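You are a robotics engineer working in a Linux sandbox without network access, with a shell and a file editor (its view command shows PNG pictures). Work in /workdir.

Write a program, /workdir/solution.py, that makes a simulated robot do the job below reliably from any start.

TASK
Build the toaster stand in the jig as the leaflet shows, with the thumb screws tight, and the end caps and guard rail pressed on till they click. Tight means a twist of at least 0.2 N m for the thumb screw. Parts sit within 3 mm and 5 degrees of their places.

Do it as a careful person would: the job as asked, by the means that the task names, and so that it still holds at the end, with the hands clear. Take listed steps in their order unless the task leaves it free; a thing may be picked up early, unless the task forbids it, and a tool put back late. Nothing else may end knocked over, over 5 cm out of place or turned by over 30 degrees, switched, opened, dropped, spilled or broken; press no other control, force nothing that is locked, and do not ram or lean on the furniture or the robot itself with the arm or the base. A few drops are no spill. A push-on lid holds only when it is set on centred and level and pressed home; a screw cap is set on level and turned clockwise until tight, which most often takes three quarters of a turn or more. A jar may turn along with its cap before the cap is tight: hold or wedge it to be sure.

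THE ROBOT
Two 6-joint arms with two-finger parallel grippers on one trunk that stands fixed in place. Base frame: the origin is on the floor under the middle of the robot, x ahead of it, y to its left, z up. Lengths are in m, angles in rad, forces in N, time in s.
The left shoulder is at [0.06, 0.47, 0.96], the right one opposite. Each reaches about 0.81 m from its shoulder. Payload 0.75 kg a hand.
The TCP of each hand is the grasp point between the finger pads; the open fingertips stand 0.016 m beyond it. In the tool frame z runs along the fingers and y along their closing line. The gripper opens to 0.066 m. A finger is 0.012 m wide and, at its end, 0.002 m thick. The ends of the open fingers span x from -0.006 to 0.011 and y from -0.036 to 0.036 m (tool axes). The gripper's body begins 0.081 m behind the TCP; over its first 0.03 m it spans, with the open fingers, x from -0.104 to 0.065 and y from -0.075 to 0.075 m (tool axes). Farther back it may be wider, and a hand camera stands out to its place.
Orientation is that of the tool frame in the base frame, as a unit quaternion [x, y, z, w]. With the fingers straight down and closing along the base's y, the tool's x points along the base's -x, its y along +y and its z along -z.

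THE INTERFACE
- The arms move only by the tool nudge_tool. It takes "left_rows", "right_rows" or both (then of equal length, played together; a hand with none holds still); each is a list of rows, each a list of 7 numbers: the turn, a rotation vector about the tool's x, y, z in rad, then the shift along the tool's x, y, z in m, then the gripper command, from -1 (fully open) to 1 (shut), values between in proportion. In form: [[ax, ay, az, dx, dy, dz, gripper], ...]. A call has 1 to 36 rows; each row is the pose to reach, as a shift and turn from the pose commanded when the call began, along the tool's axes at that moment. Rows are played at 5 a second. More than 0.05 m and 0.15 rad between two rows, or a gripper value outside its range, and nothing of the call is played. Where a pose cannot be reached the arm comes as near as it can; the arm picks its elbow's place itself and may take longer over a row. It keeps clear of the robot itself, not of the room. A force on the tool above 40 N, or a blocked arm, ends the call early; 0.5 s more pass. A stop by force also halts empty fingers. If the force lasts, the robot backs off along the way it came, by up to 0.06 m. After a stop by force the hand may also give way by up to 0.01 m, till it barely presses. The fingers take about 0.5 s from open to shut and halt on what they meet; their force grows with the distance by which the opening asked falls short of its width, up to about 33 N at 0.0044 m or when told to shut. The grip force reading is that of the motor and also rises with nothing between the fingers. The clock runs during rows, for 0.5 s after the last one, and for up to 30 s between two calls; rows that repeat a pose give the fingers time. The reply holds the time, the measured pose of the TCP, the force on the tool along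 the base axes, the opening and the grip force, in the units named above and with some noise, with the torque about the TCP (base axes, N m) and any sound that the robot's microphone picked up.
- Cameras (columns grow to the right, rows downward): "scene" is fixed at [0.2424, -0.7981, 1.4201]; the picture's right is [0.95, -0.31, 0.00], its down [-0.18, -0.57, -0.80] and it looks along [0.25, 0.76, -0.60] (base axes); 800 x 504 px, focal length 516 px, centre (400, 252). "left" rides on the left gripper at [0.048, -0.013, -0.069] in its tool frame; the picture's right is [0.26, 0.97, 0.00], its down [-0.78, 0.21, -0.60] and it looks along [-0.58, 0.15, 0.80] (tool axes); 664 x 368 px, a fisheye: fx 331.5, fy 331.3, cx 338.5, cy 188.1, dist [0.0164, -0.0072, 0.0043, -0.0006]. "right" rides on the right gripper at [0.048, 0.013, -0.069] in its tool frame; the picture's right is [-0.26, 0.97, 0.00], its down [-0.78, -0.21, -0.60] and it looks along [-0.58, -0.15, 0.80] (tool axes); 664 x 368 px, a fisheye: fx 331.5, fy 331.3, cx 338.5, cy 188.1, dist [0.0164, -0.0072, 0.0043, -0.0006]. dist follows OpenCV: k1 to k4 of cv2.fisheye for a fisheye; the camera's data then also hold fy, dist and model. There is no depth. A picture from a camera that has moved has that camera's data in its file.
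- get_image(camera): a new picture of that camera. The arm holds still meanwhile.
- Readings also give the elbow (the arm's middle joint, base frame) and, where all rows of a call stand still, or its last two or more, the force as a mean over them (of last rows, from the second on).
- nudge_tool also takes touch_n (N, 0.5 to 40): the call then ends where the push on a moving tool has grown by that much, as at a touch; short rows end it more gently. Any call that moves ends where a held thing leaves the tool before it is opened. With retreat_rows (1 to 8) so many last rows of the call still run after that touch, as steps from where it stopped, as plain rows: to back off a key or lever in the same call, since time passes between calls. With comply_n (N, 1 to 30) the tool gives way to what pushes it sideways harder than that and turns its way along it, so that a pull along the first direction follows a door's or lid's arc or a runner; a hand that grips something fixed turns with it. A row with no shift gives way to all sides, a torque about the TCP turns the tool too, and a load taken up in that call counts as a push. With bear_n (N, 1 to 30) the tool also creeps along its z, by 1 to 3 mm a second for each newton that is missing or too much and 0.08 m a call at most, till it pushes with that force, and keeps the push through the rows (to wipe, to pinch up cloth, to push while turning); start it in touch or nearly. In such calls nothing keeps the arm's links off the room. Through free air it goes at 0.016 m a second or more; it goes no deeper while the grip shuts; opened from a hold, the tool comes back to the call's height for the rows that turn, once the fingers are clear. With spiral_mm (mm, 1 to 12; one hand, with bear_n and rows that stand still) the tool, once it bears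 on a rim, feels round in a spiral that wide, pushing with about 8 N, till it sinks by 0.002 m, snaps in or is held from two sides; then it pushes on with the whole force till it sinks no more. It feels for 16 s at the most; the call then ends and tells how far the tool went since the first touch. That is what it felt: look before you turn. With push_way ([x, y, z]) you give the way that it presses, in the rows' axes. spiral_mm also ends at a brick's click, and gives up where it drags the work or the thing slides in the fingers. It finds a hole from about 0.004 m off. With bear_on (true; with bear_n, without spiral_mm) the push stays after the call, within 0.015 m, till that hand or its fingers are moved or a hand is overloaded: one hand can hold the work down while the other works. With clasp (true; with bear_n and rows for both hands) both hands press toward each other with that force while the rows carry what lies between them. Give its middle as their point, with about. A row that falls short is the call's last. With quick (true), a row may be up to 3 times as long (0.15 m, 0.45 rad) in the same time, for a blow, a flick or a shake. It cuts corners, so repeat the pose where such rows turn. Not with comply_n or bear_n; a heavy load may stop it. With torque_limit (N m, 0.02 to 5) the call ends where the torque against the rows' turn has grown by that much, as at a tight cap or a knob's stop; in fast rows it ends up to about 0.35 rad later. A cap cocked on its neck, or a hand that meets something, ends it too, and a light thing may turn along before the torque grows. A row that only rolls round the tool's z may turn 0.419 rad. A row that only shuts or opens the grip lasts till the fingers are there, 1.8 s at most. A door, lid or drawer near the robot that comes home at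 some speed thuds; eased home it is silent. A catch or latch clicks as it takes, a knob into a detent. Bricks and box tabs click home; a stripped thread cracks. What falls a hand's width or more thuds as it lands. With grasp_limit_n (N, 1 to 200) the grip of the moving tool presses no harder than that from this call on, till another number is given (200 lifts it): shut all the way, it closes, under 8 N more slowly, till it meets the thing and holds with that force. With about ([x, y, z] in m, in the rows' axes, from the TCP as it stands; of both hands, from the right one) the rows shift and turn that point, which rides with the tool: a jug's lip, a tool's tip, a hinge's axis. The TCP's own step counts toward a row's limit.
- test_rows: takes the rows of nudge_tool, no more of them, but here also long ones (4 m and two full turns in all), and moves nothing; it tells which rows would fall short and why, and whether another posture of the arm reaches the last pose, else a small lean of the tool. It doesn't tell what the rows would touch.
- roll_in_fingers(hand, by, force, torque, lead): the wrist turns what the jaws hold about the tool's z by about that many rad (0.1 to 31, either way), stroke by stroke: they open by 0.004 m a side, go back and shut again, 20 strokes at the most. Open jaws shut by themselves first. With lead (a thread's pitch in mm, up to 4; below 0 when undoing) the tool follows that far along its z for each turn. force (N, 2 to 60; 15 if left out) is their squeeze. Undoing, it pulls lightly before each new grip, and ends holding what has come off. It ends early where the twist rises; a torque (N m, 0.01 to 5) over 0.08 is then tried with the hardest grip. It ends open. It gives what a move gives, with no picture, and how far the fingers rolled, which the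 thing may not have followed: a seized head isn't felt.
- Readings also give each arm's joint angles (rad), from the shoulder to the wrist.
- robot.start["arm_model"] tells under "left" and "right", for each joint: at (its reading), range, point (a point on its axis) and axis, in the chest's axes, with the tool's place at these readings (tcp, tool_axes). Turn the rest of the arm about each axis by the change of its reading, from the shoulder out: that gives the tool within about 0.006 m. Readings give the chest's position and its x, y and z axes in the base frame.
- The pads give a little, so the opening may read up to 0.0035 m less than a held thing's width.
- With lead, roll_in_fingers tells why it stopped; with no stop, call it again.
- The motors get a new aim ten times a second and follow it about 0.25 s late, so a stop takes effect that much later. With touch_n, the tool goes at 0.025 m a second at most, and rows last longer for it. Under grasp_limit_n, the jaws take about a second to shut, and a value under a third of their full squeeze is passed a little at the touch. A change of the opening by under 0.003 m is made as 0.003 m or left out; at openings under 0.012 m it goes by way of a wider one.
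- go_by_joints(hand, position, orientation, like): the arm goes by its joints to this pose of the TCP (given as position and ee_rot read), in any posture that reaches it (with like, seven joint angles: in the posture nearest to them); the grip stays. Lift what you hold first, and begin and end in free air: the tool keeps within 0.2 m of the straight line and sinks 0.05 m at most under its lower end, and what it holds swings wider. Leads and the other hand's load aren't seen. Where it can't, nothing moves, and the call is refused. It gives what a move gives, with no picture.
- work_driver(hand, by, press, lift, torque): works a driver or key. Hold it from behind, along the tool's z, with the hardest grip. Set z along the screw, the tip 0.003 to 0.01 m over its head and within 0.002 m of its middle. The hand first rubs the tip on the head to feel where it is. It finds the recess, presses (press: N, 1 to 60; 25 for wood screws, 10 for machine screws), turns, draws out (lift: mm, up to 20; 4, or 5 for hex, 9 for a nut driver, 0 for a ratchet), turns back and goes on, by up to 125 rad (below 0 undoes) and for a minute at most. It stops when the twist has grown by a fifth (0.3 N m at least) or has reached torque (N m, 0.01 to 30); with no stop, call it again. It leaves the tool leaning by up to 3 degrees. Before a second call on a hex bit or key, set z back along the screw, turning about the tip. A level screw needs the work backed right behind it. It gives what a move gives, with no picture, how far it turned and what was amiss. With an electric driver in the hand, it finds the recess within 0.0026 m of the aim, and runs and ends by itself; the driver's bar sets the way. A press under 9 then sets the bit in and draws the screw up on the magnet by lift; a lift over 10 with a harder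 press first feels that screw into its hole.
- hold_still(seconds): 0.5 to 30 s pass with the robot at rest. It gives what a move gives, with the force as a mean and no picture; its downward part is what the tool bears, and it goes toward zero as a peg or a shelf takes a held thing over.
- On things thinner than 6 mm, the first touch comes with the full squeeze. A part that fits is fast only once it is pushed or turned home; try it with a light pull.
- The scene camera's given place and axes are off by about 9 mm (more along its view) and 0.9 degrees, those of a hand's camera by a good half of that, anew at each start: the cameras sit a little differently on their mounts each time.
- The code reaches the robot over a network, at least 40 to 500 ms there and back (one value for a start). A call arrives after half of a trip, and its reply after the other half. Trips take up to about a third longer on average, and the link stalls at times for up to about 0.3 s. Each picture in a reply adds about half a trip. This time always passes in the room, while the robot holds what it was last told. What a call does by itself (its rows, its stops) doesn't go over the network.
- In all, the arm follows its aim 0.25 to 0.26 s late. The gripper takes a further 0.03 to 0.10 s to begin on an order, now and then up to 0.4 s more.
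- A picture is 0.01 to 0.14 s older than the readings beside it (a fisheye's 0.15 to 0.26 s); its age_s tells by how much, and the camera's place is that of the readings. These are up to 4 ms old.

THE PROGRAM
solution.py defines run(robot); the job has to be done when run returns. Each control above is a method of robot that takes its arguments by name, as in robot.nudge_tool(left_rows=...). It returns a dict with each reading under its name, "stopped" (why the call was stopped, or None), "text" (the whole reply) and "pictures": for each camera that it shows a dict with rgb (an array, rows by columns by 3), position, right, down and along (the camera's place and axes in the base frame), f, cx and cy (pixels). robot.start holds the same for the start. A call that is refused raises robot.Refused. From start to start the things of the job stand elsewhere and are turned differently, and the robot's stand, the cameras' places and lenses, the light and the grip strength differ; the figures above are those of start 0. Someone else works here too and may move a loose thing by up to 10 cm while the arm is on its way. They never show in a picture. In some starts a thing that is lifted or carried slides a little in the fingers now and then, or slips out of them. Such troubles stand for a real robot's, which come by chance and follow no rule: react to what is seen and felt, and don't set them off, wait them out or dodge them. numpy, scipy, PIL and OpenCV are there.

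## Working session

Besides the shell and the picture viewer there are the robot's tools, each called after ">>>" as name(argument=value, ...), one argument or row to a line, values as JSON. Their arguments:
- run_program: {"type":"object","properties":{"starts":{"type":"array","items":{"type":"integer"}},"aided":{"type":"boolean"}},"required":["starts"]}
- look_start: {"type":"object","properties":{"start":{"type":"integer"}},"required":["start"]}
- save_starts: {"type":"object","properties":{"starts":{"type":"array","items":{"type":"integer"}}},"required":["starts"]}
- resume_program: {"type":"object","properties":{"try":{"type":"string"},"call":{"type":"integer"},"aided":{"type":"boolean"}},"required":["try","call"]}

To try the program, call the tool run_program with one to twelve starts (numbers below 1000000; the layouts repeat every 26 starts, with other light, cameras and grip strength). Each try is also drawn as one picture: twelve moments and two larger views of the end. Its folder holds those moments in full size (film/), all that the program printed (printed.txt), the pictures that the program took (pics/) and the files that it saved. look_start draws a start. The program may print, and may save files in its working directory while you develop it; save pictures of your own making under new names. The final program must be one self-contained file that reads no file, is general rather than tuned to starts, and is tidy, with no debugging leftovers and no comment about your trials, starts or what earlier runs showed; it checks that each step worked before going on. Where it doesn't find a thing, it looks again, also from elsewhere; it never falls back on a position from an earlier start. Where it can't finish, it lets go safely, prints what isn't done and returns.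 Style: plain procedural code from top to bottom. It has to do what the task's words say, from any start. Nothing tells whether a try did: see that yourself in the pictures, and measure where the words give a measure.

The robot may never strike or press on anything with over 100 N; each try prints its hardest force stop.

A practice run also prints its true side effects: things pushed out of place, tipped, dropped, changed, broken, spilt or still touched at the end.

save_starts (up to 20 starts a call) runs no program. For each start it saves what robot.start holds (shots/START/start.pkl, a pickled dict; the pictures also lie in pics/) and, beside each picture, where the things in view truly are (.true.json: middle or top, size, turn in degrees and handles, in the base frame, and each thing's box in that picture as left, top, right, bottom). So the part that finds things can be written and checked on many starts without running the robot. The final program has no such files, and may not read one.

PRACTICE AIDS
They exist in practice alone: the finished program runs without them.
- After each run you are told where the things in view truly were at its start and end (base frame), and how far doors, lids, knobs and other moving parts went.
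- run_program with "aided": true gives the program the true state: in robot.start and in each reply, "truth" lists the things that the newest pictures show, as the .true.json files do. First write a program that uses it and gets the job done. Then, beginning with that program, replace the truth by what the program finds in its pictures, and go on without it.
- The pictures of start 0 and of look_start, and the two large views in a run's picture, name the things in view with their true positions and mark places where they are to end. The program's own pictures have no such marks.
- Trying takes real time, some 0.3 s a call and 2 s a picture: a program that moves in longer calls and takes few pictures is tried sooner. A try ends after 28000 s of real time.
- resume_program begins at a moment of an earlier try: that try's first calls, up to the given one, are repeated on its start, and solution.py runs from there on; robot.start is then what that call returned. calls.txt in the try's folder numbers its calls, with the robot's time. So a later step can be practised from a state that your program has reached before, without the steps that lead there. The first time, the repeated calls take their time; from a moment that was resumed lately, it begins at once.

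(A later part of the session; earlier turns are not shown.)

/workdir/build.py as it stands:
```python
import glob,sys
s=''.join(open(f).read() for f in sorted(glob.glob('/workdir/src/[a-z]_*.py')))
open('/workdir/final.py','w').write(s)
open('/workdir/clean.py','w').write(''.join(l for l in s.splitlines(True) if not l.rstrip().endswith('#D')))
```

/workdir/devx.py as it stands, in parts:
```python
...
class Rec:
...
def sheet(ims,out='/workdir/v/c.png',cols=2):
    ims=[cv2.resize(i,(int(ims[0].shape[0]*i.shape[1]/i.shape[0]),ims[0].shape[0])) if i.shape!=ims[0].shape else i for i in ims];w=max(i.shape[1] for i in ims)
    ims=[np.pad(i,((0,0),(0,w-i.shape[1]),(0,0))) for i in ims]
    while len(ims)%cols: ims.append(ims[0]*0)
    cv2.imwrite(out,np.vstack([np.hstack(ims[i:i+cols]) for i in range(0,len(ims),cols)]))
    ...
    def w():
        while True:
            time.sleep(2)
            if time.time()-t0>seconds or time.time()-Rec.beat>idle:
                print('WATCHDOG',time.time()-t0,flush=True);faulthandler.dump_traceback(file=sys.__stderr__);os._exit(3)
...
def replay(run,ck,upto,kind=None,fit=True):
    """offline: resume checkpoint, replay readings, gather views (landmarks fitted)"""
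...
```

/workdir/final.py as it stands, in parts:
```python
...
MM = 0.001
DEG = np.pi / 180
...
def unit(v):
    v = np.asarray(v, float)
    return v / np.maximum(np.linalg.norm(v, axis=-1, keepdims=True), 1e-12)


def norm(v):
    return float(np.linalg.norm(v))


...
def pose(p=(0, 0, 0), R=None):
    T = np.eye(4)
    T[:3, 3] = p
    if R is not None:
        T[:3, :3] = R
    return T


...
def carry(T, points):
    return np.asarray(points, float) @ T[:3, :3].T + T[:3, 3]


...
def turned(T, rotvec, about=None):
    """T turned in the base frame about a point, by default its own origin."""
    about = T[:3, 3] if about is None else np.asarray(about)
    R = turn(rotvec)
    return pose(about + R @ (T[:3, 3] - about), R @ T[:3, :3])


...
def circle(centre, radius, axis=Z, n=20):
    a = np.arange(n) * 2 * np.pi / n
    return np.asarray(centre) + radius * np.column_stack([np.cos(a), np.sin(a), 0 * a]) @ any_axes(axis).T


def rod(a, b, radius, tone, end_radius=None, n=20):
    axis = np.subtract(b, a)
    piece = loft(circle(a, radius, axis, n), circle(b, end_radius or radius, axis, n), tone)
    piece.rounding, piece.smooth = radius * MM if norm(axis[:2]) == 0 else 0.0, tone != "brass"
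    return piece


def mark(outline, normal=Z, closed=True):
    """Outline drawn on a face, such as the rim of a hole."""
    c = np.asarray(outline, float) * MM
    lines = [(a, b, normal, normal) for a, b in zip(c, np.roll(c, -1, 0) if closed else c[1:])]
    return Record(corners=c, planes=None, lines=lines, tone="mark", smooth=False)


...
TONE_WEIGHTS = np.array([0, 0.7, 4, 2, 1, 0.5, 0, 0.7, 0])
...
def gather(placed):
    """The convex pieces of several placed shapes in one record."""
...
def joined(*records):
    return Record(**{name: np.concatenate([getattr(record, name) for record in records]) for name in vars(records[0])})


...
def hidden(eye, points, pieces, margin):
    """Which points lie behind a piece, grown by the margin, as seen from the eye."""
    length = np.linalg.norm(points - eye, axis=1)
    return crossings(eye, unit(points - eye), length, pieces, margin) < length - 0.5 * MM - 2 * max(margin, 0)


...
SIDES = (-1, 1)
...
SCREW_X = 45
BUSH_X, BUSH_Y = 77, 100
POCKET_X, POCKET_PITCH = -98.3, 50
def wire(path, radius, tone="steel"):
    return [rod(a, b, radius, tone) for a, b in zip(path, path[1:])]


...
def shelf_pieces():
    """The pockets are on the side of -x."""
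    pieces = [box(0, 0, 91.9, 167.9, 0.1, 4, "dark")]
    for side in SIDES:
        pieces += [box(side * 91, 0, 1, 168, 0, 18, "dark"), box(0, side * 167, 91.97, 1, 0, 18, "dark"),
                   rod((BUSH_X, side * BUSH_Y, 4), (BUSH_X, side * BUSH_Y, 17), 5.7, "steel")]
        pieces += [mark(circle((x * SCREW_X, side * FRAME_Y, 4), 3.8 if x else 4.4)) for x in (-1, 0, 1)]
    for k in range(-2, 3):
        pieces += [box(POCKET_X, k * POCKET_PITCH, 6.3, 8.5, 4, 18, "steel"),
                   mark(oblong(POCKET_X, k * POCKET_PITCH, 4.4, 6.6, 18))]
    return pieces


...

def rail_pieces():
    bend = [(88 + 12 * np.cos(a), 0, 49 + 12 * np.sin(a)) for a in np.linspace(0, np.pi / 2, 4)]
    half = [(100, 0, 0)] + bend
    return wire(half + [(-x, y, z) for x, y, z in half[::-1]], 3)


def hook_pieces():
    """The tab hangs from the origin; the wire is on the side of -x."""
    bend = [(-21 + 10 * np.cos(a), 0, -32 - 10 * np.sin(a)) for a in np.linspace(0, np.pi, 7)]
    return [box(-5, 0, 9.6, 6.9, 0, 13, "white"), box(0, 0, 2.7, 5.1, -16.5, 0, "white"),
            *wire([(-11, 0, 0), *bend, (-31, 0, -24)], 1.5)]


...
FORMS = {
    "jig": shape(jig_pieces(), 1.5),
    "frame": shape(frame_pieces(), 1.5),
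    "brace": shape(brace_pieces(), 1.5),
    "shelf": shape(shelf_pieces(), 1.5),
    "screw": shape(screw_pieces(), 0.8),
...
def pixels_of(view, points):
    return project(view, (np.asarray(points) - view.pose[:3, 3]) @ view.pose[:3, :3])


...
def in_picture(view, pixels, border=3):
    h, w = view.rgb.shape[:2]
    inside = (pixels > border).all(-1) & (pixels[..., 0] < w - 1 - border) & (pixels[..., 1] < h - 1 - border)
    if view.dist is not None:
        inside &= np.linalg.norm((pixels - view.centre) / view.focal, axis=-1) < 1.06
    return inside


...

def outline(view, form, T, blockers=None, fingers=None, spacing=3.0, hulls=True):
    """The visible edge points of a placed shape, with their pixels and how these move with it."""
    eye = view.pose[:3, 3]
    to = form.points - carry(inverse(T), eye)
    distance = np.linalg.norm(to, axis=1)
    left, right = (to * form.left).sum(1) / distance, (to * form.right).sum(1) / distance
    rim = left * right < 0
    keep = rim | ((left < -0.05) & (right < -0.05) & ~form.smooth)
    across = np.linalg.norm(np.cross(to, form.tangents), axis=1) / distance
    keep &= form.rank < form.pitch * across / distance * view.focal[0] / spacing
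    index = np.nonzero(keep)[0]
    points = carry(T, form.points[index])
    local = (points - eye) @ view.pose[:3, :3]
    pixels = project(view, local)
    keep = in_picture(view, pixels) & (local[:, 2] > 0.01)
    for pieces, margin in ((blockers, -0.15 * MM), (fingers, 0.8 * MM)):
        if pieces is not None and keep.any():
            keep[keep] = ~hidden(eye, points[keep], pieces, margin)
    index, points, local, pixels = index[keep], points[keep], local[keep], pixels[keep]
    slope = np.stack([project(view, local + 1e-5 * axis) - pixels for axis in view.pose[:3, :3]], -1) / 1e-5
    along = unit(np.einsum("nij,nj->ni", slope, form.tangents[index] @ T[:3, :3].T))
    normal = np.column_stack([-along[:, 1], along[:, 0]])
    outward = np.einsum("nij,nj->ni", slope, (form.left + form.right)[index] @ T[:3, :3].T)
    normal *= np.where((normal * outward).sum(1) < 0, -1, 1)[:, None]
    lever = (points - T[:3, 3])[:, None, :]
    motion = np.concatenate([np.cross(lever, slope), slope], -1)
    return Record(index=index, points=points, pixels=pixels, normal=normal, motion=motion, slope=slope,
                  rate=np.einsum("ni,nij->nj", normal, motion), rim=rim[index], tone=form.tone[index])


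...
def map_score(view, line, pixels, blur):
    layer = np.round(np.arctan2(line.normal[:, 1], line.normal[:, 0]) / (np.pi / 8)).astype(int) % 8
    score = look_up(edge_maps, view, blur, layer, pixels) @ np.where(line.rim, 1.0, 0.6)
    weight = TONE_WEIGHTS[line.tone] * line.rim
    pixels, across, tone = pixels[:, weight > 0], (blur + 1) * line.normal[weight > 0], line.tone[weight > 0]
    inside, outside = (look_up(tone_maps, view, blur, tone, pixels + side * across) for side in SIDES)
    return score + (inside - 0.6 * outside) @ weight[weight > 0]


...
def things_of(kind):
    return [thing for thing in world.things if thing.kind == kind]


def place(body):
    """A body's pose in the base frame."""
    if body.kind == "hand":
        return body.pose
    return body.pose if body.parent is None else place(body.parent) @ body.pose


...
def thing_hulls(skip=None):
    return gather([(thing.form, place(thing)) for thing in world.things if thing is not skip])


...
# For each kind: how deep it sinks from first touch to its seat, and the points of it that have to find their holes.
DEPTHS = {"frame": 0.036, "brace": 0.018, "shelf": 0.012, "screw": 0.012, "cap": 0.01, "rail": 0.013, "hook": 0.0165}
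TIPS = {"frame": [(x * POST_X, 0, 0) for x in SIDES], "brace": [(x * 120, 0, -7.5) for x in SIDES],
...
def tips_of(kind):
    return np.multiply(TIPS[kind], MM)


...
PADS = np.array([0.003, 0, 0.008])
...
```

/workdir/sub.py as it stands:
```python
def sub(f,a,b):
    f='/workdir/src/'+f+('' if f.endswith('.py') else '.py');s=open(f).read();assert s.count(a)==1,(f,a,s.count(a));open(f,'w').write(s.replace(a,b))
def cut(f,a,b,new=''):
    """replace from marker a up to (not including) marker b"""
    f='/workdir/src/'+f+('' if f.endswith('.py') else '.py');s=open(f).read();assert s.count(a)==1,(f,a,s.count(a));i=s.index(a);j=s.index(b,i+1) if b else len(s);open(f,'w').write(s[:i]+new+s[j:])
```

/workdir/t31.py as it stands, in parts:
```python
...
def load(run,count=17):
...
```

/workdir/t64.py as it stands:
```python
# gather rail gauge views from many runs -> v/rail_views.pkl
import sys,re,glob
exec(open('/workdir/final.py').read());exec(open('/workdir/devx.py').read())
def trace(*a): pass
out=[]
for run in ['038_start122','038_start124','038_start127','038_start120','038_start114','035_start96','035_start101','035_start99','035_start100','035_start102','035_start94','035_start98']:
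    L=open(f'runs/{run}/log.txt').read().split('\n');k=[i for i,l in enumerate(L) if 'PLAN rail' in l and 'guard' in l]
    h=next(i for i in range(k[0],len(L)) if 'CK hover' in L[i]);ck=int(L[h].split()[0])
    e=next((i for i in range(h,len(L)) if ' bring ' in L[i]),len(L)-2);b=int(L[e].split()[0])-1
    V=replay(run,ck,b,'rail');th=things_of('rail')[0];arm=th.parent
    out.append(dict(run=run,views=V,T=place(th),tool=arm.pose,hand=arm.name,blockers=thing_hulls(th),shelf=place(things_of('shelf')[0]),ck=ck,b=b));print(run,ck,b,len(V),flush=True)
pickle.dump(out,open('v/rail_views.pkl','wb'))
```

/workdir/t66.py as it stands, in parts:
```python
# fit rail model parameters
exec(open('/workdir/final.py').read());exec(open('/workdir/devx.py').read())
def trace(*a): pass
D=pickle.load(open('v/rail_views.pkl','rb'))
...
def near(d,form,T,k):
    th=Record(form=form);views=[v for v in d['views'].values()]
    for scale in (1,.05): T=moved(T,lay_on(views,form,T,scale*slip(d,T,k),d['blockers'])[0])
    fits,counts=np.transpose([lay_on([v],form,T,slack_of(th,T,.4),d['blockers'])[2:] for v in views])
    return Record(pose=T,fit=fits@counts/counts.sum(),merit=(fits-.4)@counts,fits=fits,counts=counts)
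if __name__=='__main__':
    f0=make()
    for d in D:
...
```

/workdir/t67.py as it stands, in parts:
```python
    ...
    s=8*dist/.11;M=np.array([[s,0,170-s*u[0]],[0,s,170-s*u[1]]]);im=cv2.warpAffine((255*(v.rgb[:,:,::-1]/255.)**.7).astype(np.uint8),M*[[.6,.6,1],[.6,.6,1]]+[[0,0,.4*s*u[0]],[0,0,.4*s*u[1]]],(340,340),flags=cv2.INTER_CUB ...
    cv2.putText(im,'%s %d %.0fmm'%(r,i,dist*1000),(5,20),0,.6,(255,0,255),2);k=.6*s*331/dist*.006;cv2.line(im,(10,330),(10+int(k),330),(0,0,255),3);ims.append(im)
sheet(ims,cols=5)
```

```bash
cd /workdir; python - <<'EOF'
import json,glob
seen=set()
for f in sorted(glob.glob('shots/*/pics/000_scene.true.json'))[:6]:
    for t in json.load(open(f))['things']:
        if t['name'] not in seen and t.get('tilt',0)<1: seen.add(t['name']);print({k:v for k,v in t.items() if k not in('box',)})
EOF
grep -n "CK hover" runs/038_start120/log.txt | tail -12 | tr '\n' ' '
cat > t69.py <<'EOF'
exec(open('/workdir/final.py').read());exec(open('/workdir/devx.py').read())
def trace(*a): pass
out=[]
for run in ['038_start120','035_start99','035_start100','035_start102','035_start94','035_start98']:
    L=open(f'runs/{run}/log.txt').read().split('\n');k=[i for i,l in enumerate(L) if 'PLAN hook' in l and 'direct' in l and l.strip()[-6:-2]=='hook']
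    H=[i for i in range(k[0],len(L)) if 'CK hover' in L[i]][:3]
    for h in H:
        ck=int(L[h].split()[0])
        e=next((i for i in range(h,len(L)) if ' bring ' in L[i]),len(L)-2);b=int(L[e].split()[0])-1
        V=replay(run,ck,b,'hook');sh=things_of('shelf')[0]
        out.append(dict(run=run,views=V,blockers=thing_hulls(),shelf=place(sh),ck=ck,b=b));print(run,ck,b,len(V),end='; ')
pickle.dump(out,open('v/pocket_views.pkl','wb'))
c=[]
for d in out:
    for i,v in d['views'].items():
        for k in range(-2,3):
            p=carry(d['shelf'],(POCKET_X*MM,k*.05,.018));u=pixels_of(v,p);w=p-v.pose[:3,3]
            if in_picture(v,u,45) and not hidden(v.pose[:3,3],(p+.002*Z)[None],joined(v.hulls,d['blockers']),.5*MM)[0] and abs(unit(w)[2])>.5: c.append((norm(w),d,i,v,u))
c.sort(key=lambda x:x[0]);ims=[]
for dist,d,i,v,u in c[:10]:
    s=4.5*dist/.11;M=np.array([[s,0,170-s*u[0]],[0,s,170-s*u[1]]]);im=cv2.warpAffine((255*(v.rgb[:,:,::-1]/255.)**.7).astype(np.uint8),M,(340,340),flags=cv2.INTER_CUBIC)
    for px in outline(v,FORMS['shelf'],d['shelf'],d['blockers'],v.hulls,2).pixels: cv2.circle(im,tuple(int(a) for a in M@[*px,1]),1,(0,0,255),-1)
    cv2.putText(im,'%s %d %.0fmm'%(d['run'][9:],i,dist*1000),(5,20),0,.6,(255,0,255),2);ims.append(im)
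sheet(ims,cols=5)
EOF
python t69.py
```

```text
{'name': 'assembly jig', 'centre': [0.603, -0.04, 0.764], 'size': [0.34, 0.25, 0.048], 'yaw': -90.0, 'tilt': 0, 'foot_top_z': [0.74, 0.788]}
{'name': 'side frame', 'centre': [0.518, -0.41, 0.851], 'size': [0.034, 0.22, 0.205], 'yaw': 90.0, 'tilt': 0, 'foot_top_z': [0.749, 0.954]}
{'name': 'cross brace', 'centre': [0.518, -0.312, 0.764], 'size': [0.258, 0.015, 0.015], 'yaw': 0.0, 'tilt': 0, 'foot_top_z': [0.757, 0.772]}
{'name': 'steel shelf', 'centre': [0.523, 0.272, 0.77], 'size': [0.336, 0.197, 0.018], 'yaw': 0.0, 'tilt': 0, 'foot_top_z': [0.761, 0.779]}
{'name': 'guard rail', 'centre': [0.523, 0.415, 0.781], 'size': [0.208, 0.006, 0.064], 'yaw': 0.0, 'tilt': 0, 'foot_top_z': [0.749, 0.813]}
{'name': 'end cap', 'centre': [0.406, -0.032, 0.758], 'size': [0.022, 0.022, 0.018], 'yaw': 35.0, 'tilt': 0, 'foot_top_z': [0.749, 0.767]}
{'name': 'thumb screw', 'centre': [0.361, 0.067, 0.77], 'size': [0.026, 0.026, 0.039], 'yaw': -90.0, 'tilt': 0, 'foot_top_z': [0.751, 0.79]}
798:1226 3682/247 CK hover 825:1254 3744/249 CK hover 868:1304 3875/255 CK hover 939:1406 7362/2955 CK hover 994:1469 7589/3006 CK hover 1021:1499 7651/3014 CK hover 1053:1535 7703/3019 CK hover 1098:1590 7805/3034 CK hover 1130:1627 7858/3039 CK hover 1175:1678 7972/3051 CK hover 1315:1872 8386/3132 CK hover 1346:1908 8440/3136 CK hover Traceback (most recent call last):
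  File "/workdir/t69.py", line 6, in <module>
    H=[i for i in range(k[0],len(L)) if 'CK hover' in L[i]][:3]
                        ~^^^
IndexError: list index out of range
```

View /workdir/v/c.png

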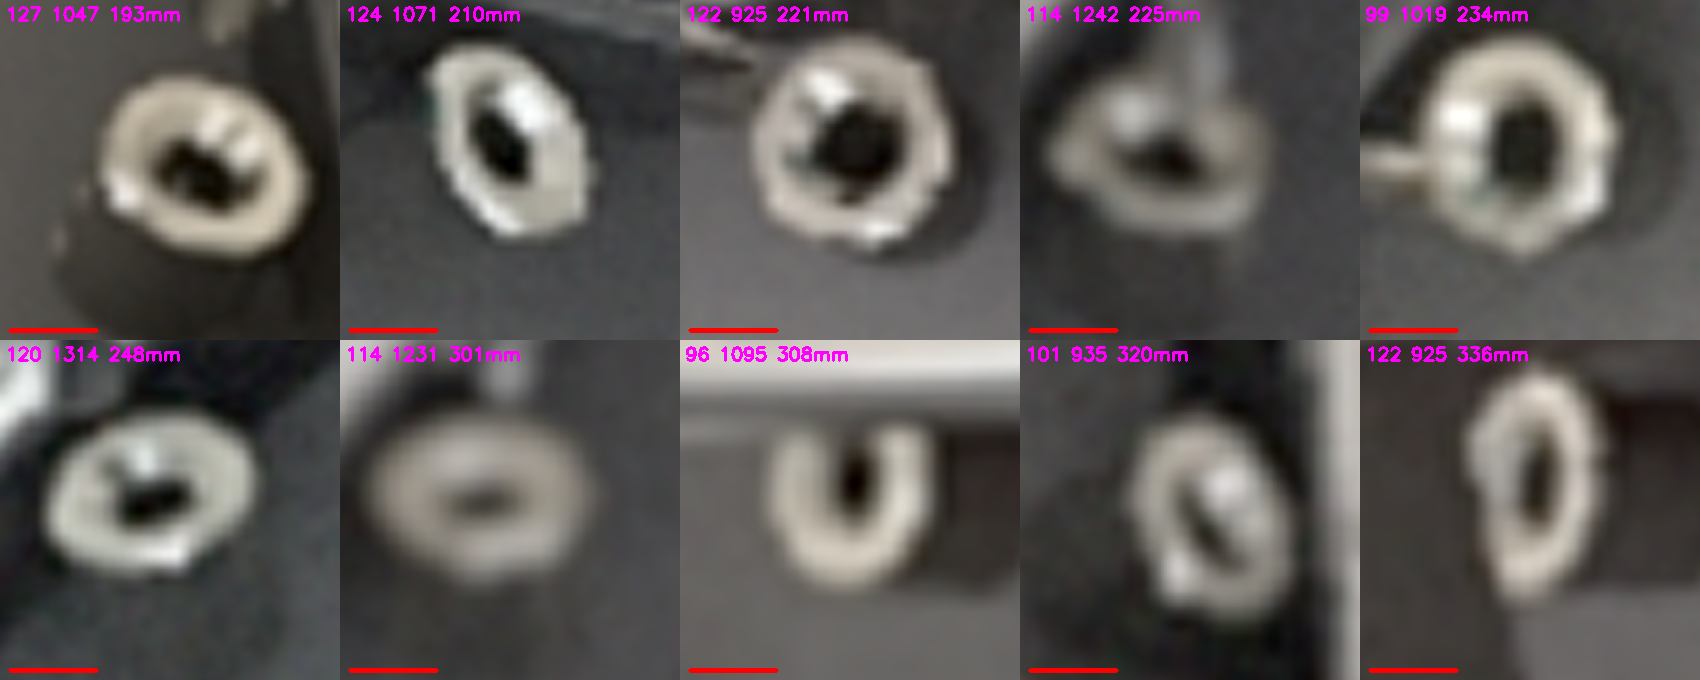

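```bash
cd /workdir; sed -i "s/ and 'direct' in l and l.strip()\[-6:-2\]=='hook'\]/ and re.search('hook [1-5] [0-2]$',l)]/; s/^def trace/import re\ndef trace/" t69.py; python t69.py
```

```text
038_start120 1469 1472 2; 038_start120 1499 1502 2; 038_start120 1535 1538 2; 035_start99 1051 1054 2; 035_start99 1079 1082 2; 035_start99 1109 1113 2; 035_start100 1129 1132 2; 035_start100 1159 1162 2; 035_start100 1206 1209 2; 035_start102 1079 1085 3; 035_start102 1123 1126 2; 035_start102 1162 1165 2; 035_start94 998 1001 2; 035_start94 1062 1065 2; 035_start94 1093 1097 2; 035_start98 1102 1105 2; 035_start98 1181 1184 2; 035_start98 1285 1290 2; 
```

View /workdir/v/c.png

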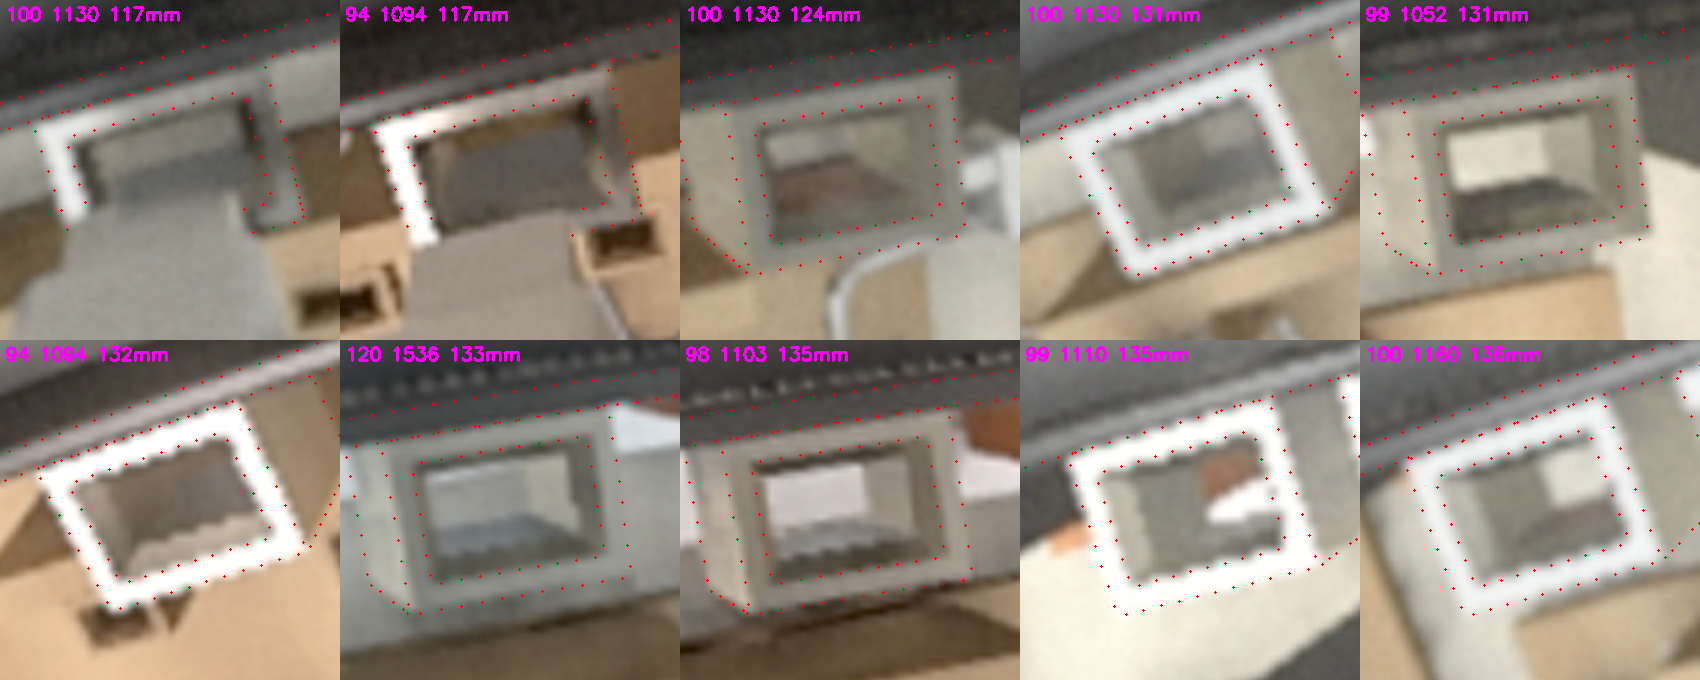

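```bash
cd /workdir; free -m; ulimit -a | grep -i -E "mem|virt"; grep -n "60e6\|e6" src_bak*/c_vision.py | head -12; cat runs/038_start122/printed.txt | tail -5; for r in 122 124 127 114; do echo == $r; grep -n "rail" runs/038_start$r/log.txt | grep -v "find\| view " | cut -c1-150 | head -12; done
```

```text
               total        used        free      shared  buff/cache   available
Mem:            3984         359        1884          13        1984        3624
Swap:              0           0           0
max locked memory           (kbytes, -l) 8192
max memory size             (kbytes, -m) unlimited
virtual memory              (kbytes, -v) unlimited
src_bak1/c_vision.py:73:        while sum(maps.nbytes for maps in MAPS.values()) > 100e6:
src_bak2/c_vision.py:73:        while sum(maps.nbytes for maps in MAPS.values()) > 100e6:
src_bak3/c_vision.py:73:        while sum(maps.nbytes for maps in MAPS.values()) > 60e6:
src_bak4/c_vision.py:73:        while sum(maps.nbytes for maps in MAPS.values()) > 60e6:
src_bak5/c_vision.py:73:        while sum(maps.nbytes for maps in MAPS.values()) > 60e6:
src_bak6/c_vision.py:73:        while sum(maps.nbytes for maps in MAPS.values()) > 60e6:
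src_bak7/c_vision.py:73:        while sum(maps.nbytes for maps in MAPS.values()) > 60e6:
src_bak8/c_vision.py:73:        while sum(maps.nbytes for maps in MAPS.values()) > 60e6:
src_bak9/c_vision.py:73:        while sum(maps.nbytes for maps in MAPS.values()) > 60e6:
  File "solution.py", line 3430 in run
  File "solution.py", line 3607 in run
  File "<frozen runpy>", line 88 in _run_code
  File "<frozen runpy>", line 203 in _run_module_as_main
== 122
593:905 2641/157 CK rail
594:905 2641/158 PLAN rail 15 direct 1.28 l t75 az72 m9 [-29  -6  63] -> l t76 az-15 m9 [-29  -6  63] guard rail 0
595:908 2648/158 before rail 15 (0.76 151) 
597:910 2650/158 before rail 15 (0.83 158) 
605:918 2674/159 CK rail
606:918 2674/159 PLAN rail 15 direct 1.10 l t75 az71 m5 [-28  -7  62] -> l t76 az-14 m9 [-28  -7  62] guard rail 0
== 124
671:1029 3161/186 CK rail
672:1029 3162/186 PLAN rail 15 hand over 2.52 l t64 az56 m9 [30 -6 64] -> r t66 az34 m9 [-27   5  64]  0
673:1032 3168/187 before rail 15 (0.94 107) 
675:1034 3170/187 before rail 15 (0.95 118) 
683:1042 3191/187 CK rail
684:1042 3192/188 PLAN rail 15 hand over 2.48 l t64 az56 m5 [30 -5 64] -> r t74 az19 m9 [-27   5  64]  0
687:1046 3208/189 before rail 15 (0.95 150) 
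689:1048 3210/189 before rail 15 (0.94 167) 
694:1054 3220/189 CK rail
695:1054 3220/189 PLAN rail 15 direct 0.79 r t73 az18 m5 [-26   5  63] -> r t60 az0 m9 [-26   5  63] guard rail 0
== 127
701:1027 2684/202 CK rail
702:1027 2685/202 PLAN rail 15 direct 1.37 l t75 az75 m9 [-29  -6  63] -> l t75 az-16 m9 [-29  -6  63] guard rail 0
703:1029 2689/202 before rail 15 (0.90 144) 
705:1031 2692/203 before rail 15 (0.91 150) 
713:1039 2713/203 CK rail
714:1039 2713/203 PLAN rail 15 direct 1.21 l t75 az74 m5 [-29  -5  62] -> l t76 az-17 m9 [-29  -5  62] guard rail 0
== 114
787:1200 3613/236 CK rail
788:1200 3614/237 PLAN rail 15 hand over 2.47 l t61 az-107 m9 [-26   4  64] -> r t82 az30 m9 [24 -4 62]  0
789:1202 3617/237 before rail 15 (0.85 207) 
792:1205 3621/237 before rail 15 (0.86 180) 
800:1213 3639/238 CK rail
801:1213 3641/239 PLAN rail 15 hand over 2.42 l t61 az-107 m5 [-24   6  64] -> r t52 az119 m9 [32 -4 66]  0
804:1217 3651/239 before rail 15 (0.94 108) 
806:1219 3654/240 before rail 15 (0.84 109) 
811:1225 3665/240 CK rail
812:1225 3665/240 PLAN rail 15 direct 0.72 r t53 az118 m5 [30 -4 65] -> r t60 az54 m9 [30 -4 65] guard rail 0
875:1297 6331/2069 CK rail
899:1325 6517/2083 CK rail
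```

```bash
cd /workdir; python - <<'EOF'
exec(open('sub.py').read())
sub('b_forms','BUSH_X, BUSH_Y = 77, 100','BUSH_X, BUSH_Y = 79, 100')
sub('b_forms','''                   rod((BUSH_X, side * BUSH_Y, 4), (BUSH_X, side * BUSH_Y, 17), 5.7, "steel")]''',
'''                   rod((BUSH_X, side * BUSH_Y, 4), (BUSH_X, side * BUSH_Y, 17.7), 6.8, "plain"),
                   mark(circle((BUSH_X, side * BUSH_Y, 17.8), 7))]''')
cut('b_forms','def rail_pieces','def hook_pieces','''def rail_pieces():
    bend = [(88 + 12 * np.cos(a), 0, 49 + 12 * np.sin(a)) for a in np.linspace(0, np.pi / 2, 4)]
    half = [(BUSH_Y, 0, 4)] + bend
    tips = [rod((x * BUSH_Y, 0, 4), (x * BUSH_Y, 0, 0), 2.9, "steel", 2) for x in SIDES]
    return tips + wire(half + [(-x, y, z) for x, y, z in half[::-1]], 2.9)


''')
sub('k_seats','"shelf": 0.012, "screw": 0.012, "cap": 0.01, "rail": 0.013','"shelf": 0.035, "screw": 0.012, "cap": 0.01, "rail": 0.014')
sub('c_vision','''    weight = TONE_WEIGHTS[line.tone] * line.rim
''','''    weight = TONE_WEIGHTS[line.tone] * line.rim
    if not weight.any():
        return score
''')
sub('c_vision','> 60e6','> 80e6')
EOF
python build.py; python t64.py >/dev/null; sed -i 's/^    for kw in \[{},.*/    for kw in [dict(r=2.9,taper=4)]:/; s/    f0=make()/    f0=FORMS["rail"]/' t66.py; python t66.py
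cat > t70.py <<'EOF'
exec(open('/workdir/t66.py').read().split("if __name__")[0])
f0=FORMS['rail']
def tipd(A,B): return np.round(np.abs(carry(A,tips_of('rail'))-carry(B,tips_of('rail'))).max()/MM,1)
for d in D:
    T=d['T'];pads=carry(d['tool'],PADS);o=[]
    t=time.process_time();a=near(d,f0,T,1);o+=['single %.2f'%a.fit,tipd(a.pose,d['best']),'%.1fs'%(time.process_time()-t)]
    t=time.process_time();R=[near(d,f0,turned(turned(T,r*DEG*T[:3,0],pads),s*DEG*d['tool'][:3,1],pads),.5) for r in (0,4,-4,9,-9) for s in (0,3,-3)];R.sort(key=lambda e:-e.merit)
    o+=['grid',[(round(float(e.fit),2),float(tipd(e.pose,d['best']))) for e in R[:1]+R[3:4]+R[7:8]+R[-1:]],'%.1fs'%(time.process_time()-t)]
    print(d['run'][9:],'fine %.2f'%near(d,f0,d['best'],.1).fit,'moved',tipd(T,d['best']),*o,flush=True)
EOF
python t70.py
```

```text
038_start122 0.76 [0.49 0.75 0.83 0.73 0.86 0.89 0.81]
038_start124 0.70 [0.45 0.67 0.82 0.61 0.85 0.75]
038_start127 0.75 [0.6  0.67 0.61 0.84 0.79 0.79 0.91 0.83]
038_start120 0.86 [0.93 0.91 0.86 0.88 0.91 0.86 0.82 0.75]
038_start114 0.73 [0.53 0.69 0.75 0.74 0.86 0.74 0.68 0.78]
035_start96 0.72 [0.73 0.76 0.65 0.81]
035_start101 0.68 [0.51 0.77 0.67 0.76]
035_start99 0.85 [0.76 0.95 0.87 0.79]
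035_start100 0.80 [0.79 0.85 0.7  0.85]
035_start102 0.83 [0.71 0.93 0.94 0.82]
035_start94 0.82 [0.84 0.84 0.71 0.88]
035_start98 0.88 [0.87 0.89 0.86 0.92]
{'r': 2.9, 'taper': 4} 0.780 180 [0.74 0.72 0.75 0.86 0.73 0.73 0.67 0.85 0.82 0.82 0.8  0.87]
122 fine 0.74 moved 5.0 single 0.77 2.2 0.6s grid [(0.73, 2.0), (0.7, 3.0), (0.67, 4.8), (0.64, 6.2)] 1.0s
124 fine 0.70 moved 7.6 single 0.70 0.4 0.5s grid [(0.72, 5.1), (0.71, 4.6), (0.71, 3.9), (0.6, 11.3)] 0.9s
127 fine 0.76 moved 2.3 single 0.75 0.5 0.5s grid [(0.77, 1.6), (0.76, 1.1), (0.76, 1.3), (0.7, 7.0)] 1.0s
120 fine 0.86 moved 3.4 single 0.86 0.2 0.7s grid [(0.87, 0.1), (0.86, 1.5), (0.78, 2.9), (0.74, 12.4)] 1.0s
114 fine 0.72 moved 4.0 single 0.69 3.7 0.6s grid [(0.69, 3.9), (0.69, 3.9), (0.68, 4.2), (0.61, 10.3)] 1.1s
96 fine 0.72 moved 1.7 single 0.73 1.1 0.3s grid [(0.74, 1.0), (0.73, 1.0), (0.71, 6.7), (0.68, 11.7)] 0.6s
101 fine 0.67 moved 12.0 single 0.68 5.7 0.4s grid [(0.7, 3.7), (0.7, 7.7), (0.69, 8.8), (0.64, 21.4)] 0.6s
99 fine 0.86 moved 7.1 single 0.86 0.8 0.4s grid [(0.84, 3.4), (0.73, 5.3), (0.69, 5.1), (0.59, 7.0)] 0.6s
100 fine 0.80 moved 2.1 single 0.78 1.8 0.3s grid [(0.8, 1.7), (0.79, 1.8), (0.79, 2.2), (0.74, 6.9)] 0.6s
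102 fine 0.83 moved 3.7 single 0.84 3.1 0.4s grid [(0.84, 3.3), (0.84, 3.3), (0.82, 1.6), (0.76, 14.8)] 0.6s
94 fine 0.82 moved 3.9 single 0.82 0.3 0.4s grid [(0.81, 0.5), (0.78, 0.9), (0.78, 0.9), (0.64, 10.7)] 0.5s
98 fine 0.88 moved 3.0 single 0.85 1.4 0.4s grid [(0.88, 0.5), (0.84, 0.8), (0.82, 2.3), (0.71, 13.9)] 0.6s
```

```bash
cd /workdir; cat > t71.py <<'EOF'
import sys
exec(open('/workdir/t66.py').read().split("if __name__")[0])
f0=FORMS['rail'];ims=[]
for k in map(int,sys.argv[1:]):
    d=D[k];T=d['best']
    for i,v in d['views'].items():
        if v.camera==d['hand']: continue
        for tip in carry(T,tips_of('rail')):
            p=tip+.015*Z;u=pixels_of(v,p);w=p-v.pose[:3,3];dist=norm(w)
            if not(in_picture(v,u,15) and dist<.3): continue
            s=2.2*dist/.11;M=np.array([[s,0,140-s*u[0]],[0,s,140-s*u[1]]]);im=cv2.warpAffine((255*(v.rgb[:,:,::-1]/255.)**.7).astype(np.uint8),M,(280,280),flags=cv2.INTER_CUBIC)
            for px in outline(v,f0,T,joined(gather([(f0,T)]),d['blockers']),v.hulls,3).pixels: cv2.circle(im,tuple(int(round(a)) for a in M@[*px,1]),1,(0,0,255),-1)
            cv2.putText(im,'%s %d y%+d %.0f az%.0f el%.0f'%(d['run'][9:],i,np.sign(tip[1]-T[1,3]),dist*1000,np.arctan2(w[1],w[0])/DEG,-np.arcsin(w[2]/dist)/DEG),(3,15),0,.5,(255,0,255),2);ims.append(im)
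sheet(ims[:24],cols=6)
EOF
python t71.py 0 1 4 6
```

```text
(no output)
```

View /workdir/v/c.png

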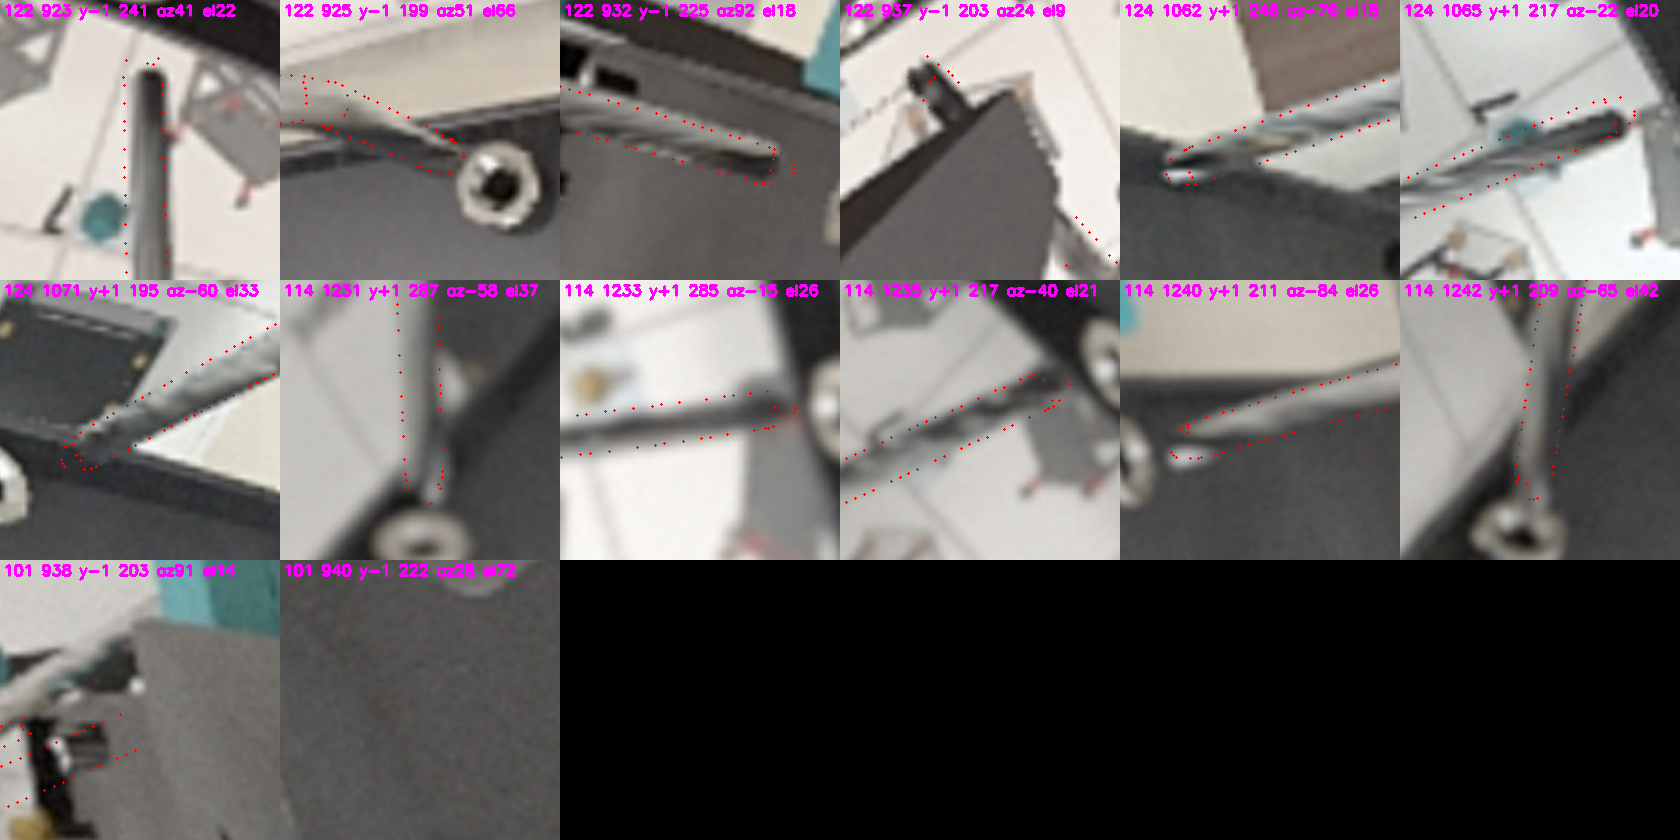

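```bash
cd /workdir; cat > t72.py <<'EOF'
import sys
exec(open('/workdir/t66.py').read().split("if __name__")[0])
f0=FORMS['rail'];ims=[]
for k in map(int,sys.argv[1:]):
    d=D[k];T=d['best']
    i,v=next((i,v) for i,v in d['views'].items() if v.camera==d['hand'])
    im=cv2.resize((255*(v.rgb[:,:,::-1]/255.)**.7).astype(np.uint8),None,fx=1.25,fy=1.25,interpolation=cv2.INTER_CUBIC)
    for px in outline(v,f0,T,joined(gather([(f0,T)]),d['blockers']),v.hulls,6).pixels: cv2.circle(im,tuple(int(round(a*1.25)) for a in px),1,(0,0,255),-1)
    cv2.putText(im,'%s %d'%(d['run'][9:],i),(3,15),0,.5,(255,0,255),2);ims.append(im)
sheet(ims,cols=2)
EOF
python t72.py 0 1 2 4 6 3
```

```text
(no output)
```

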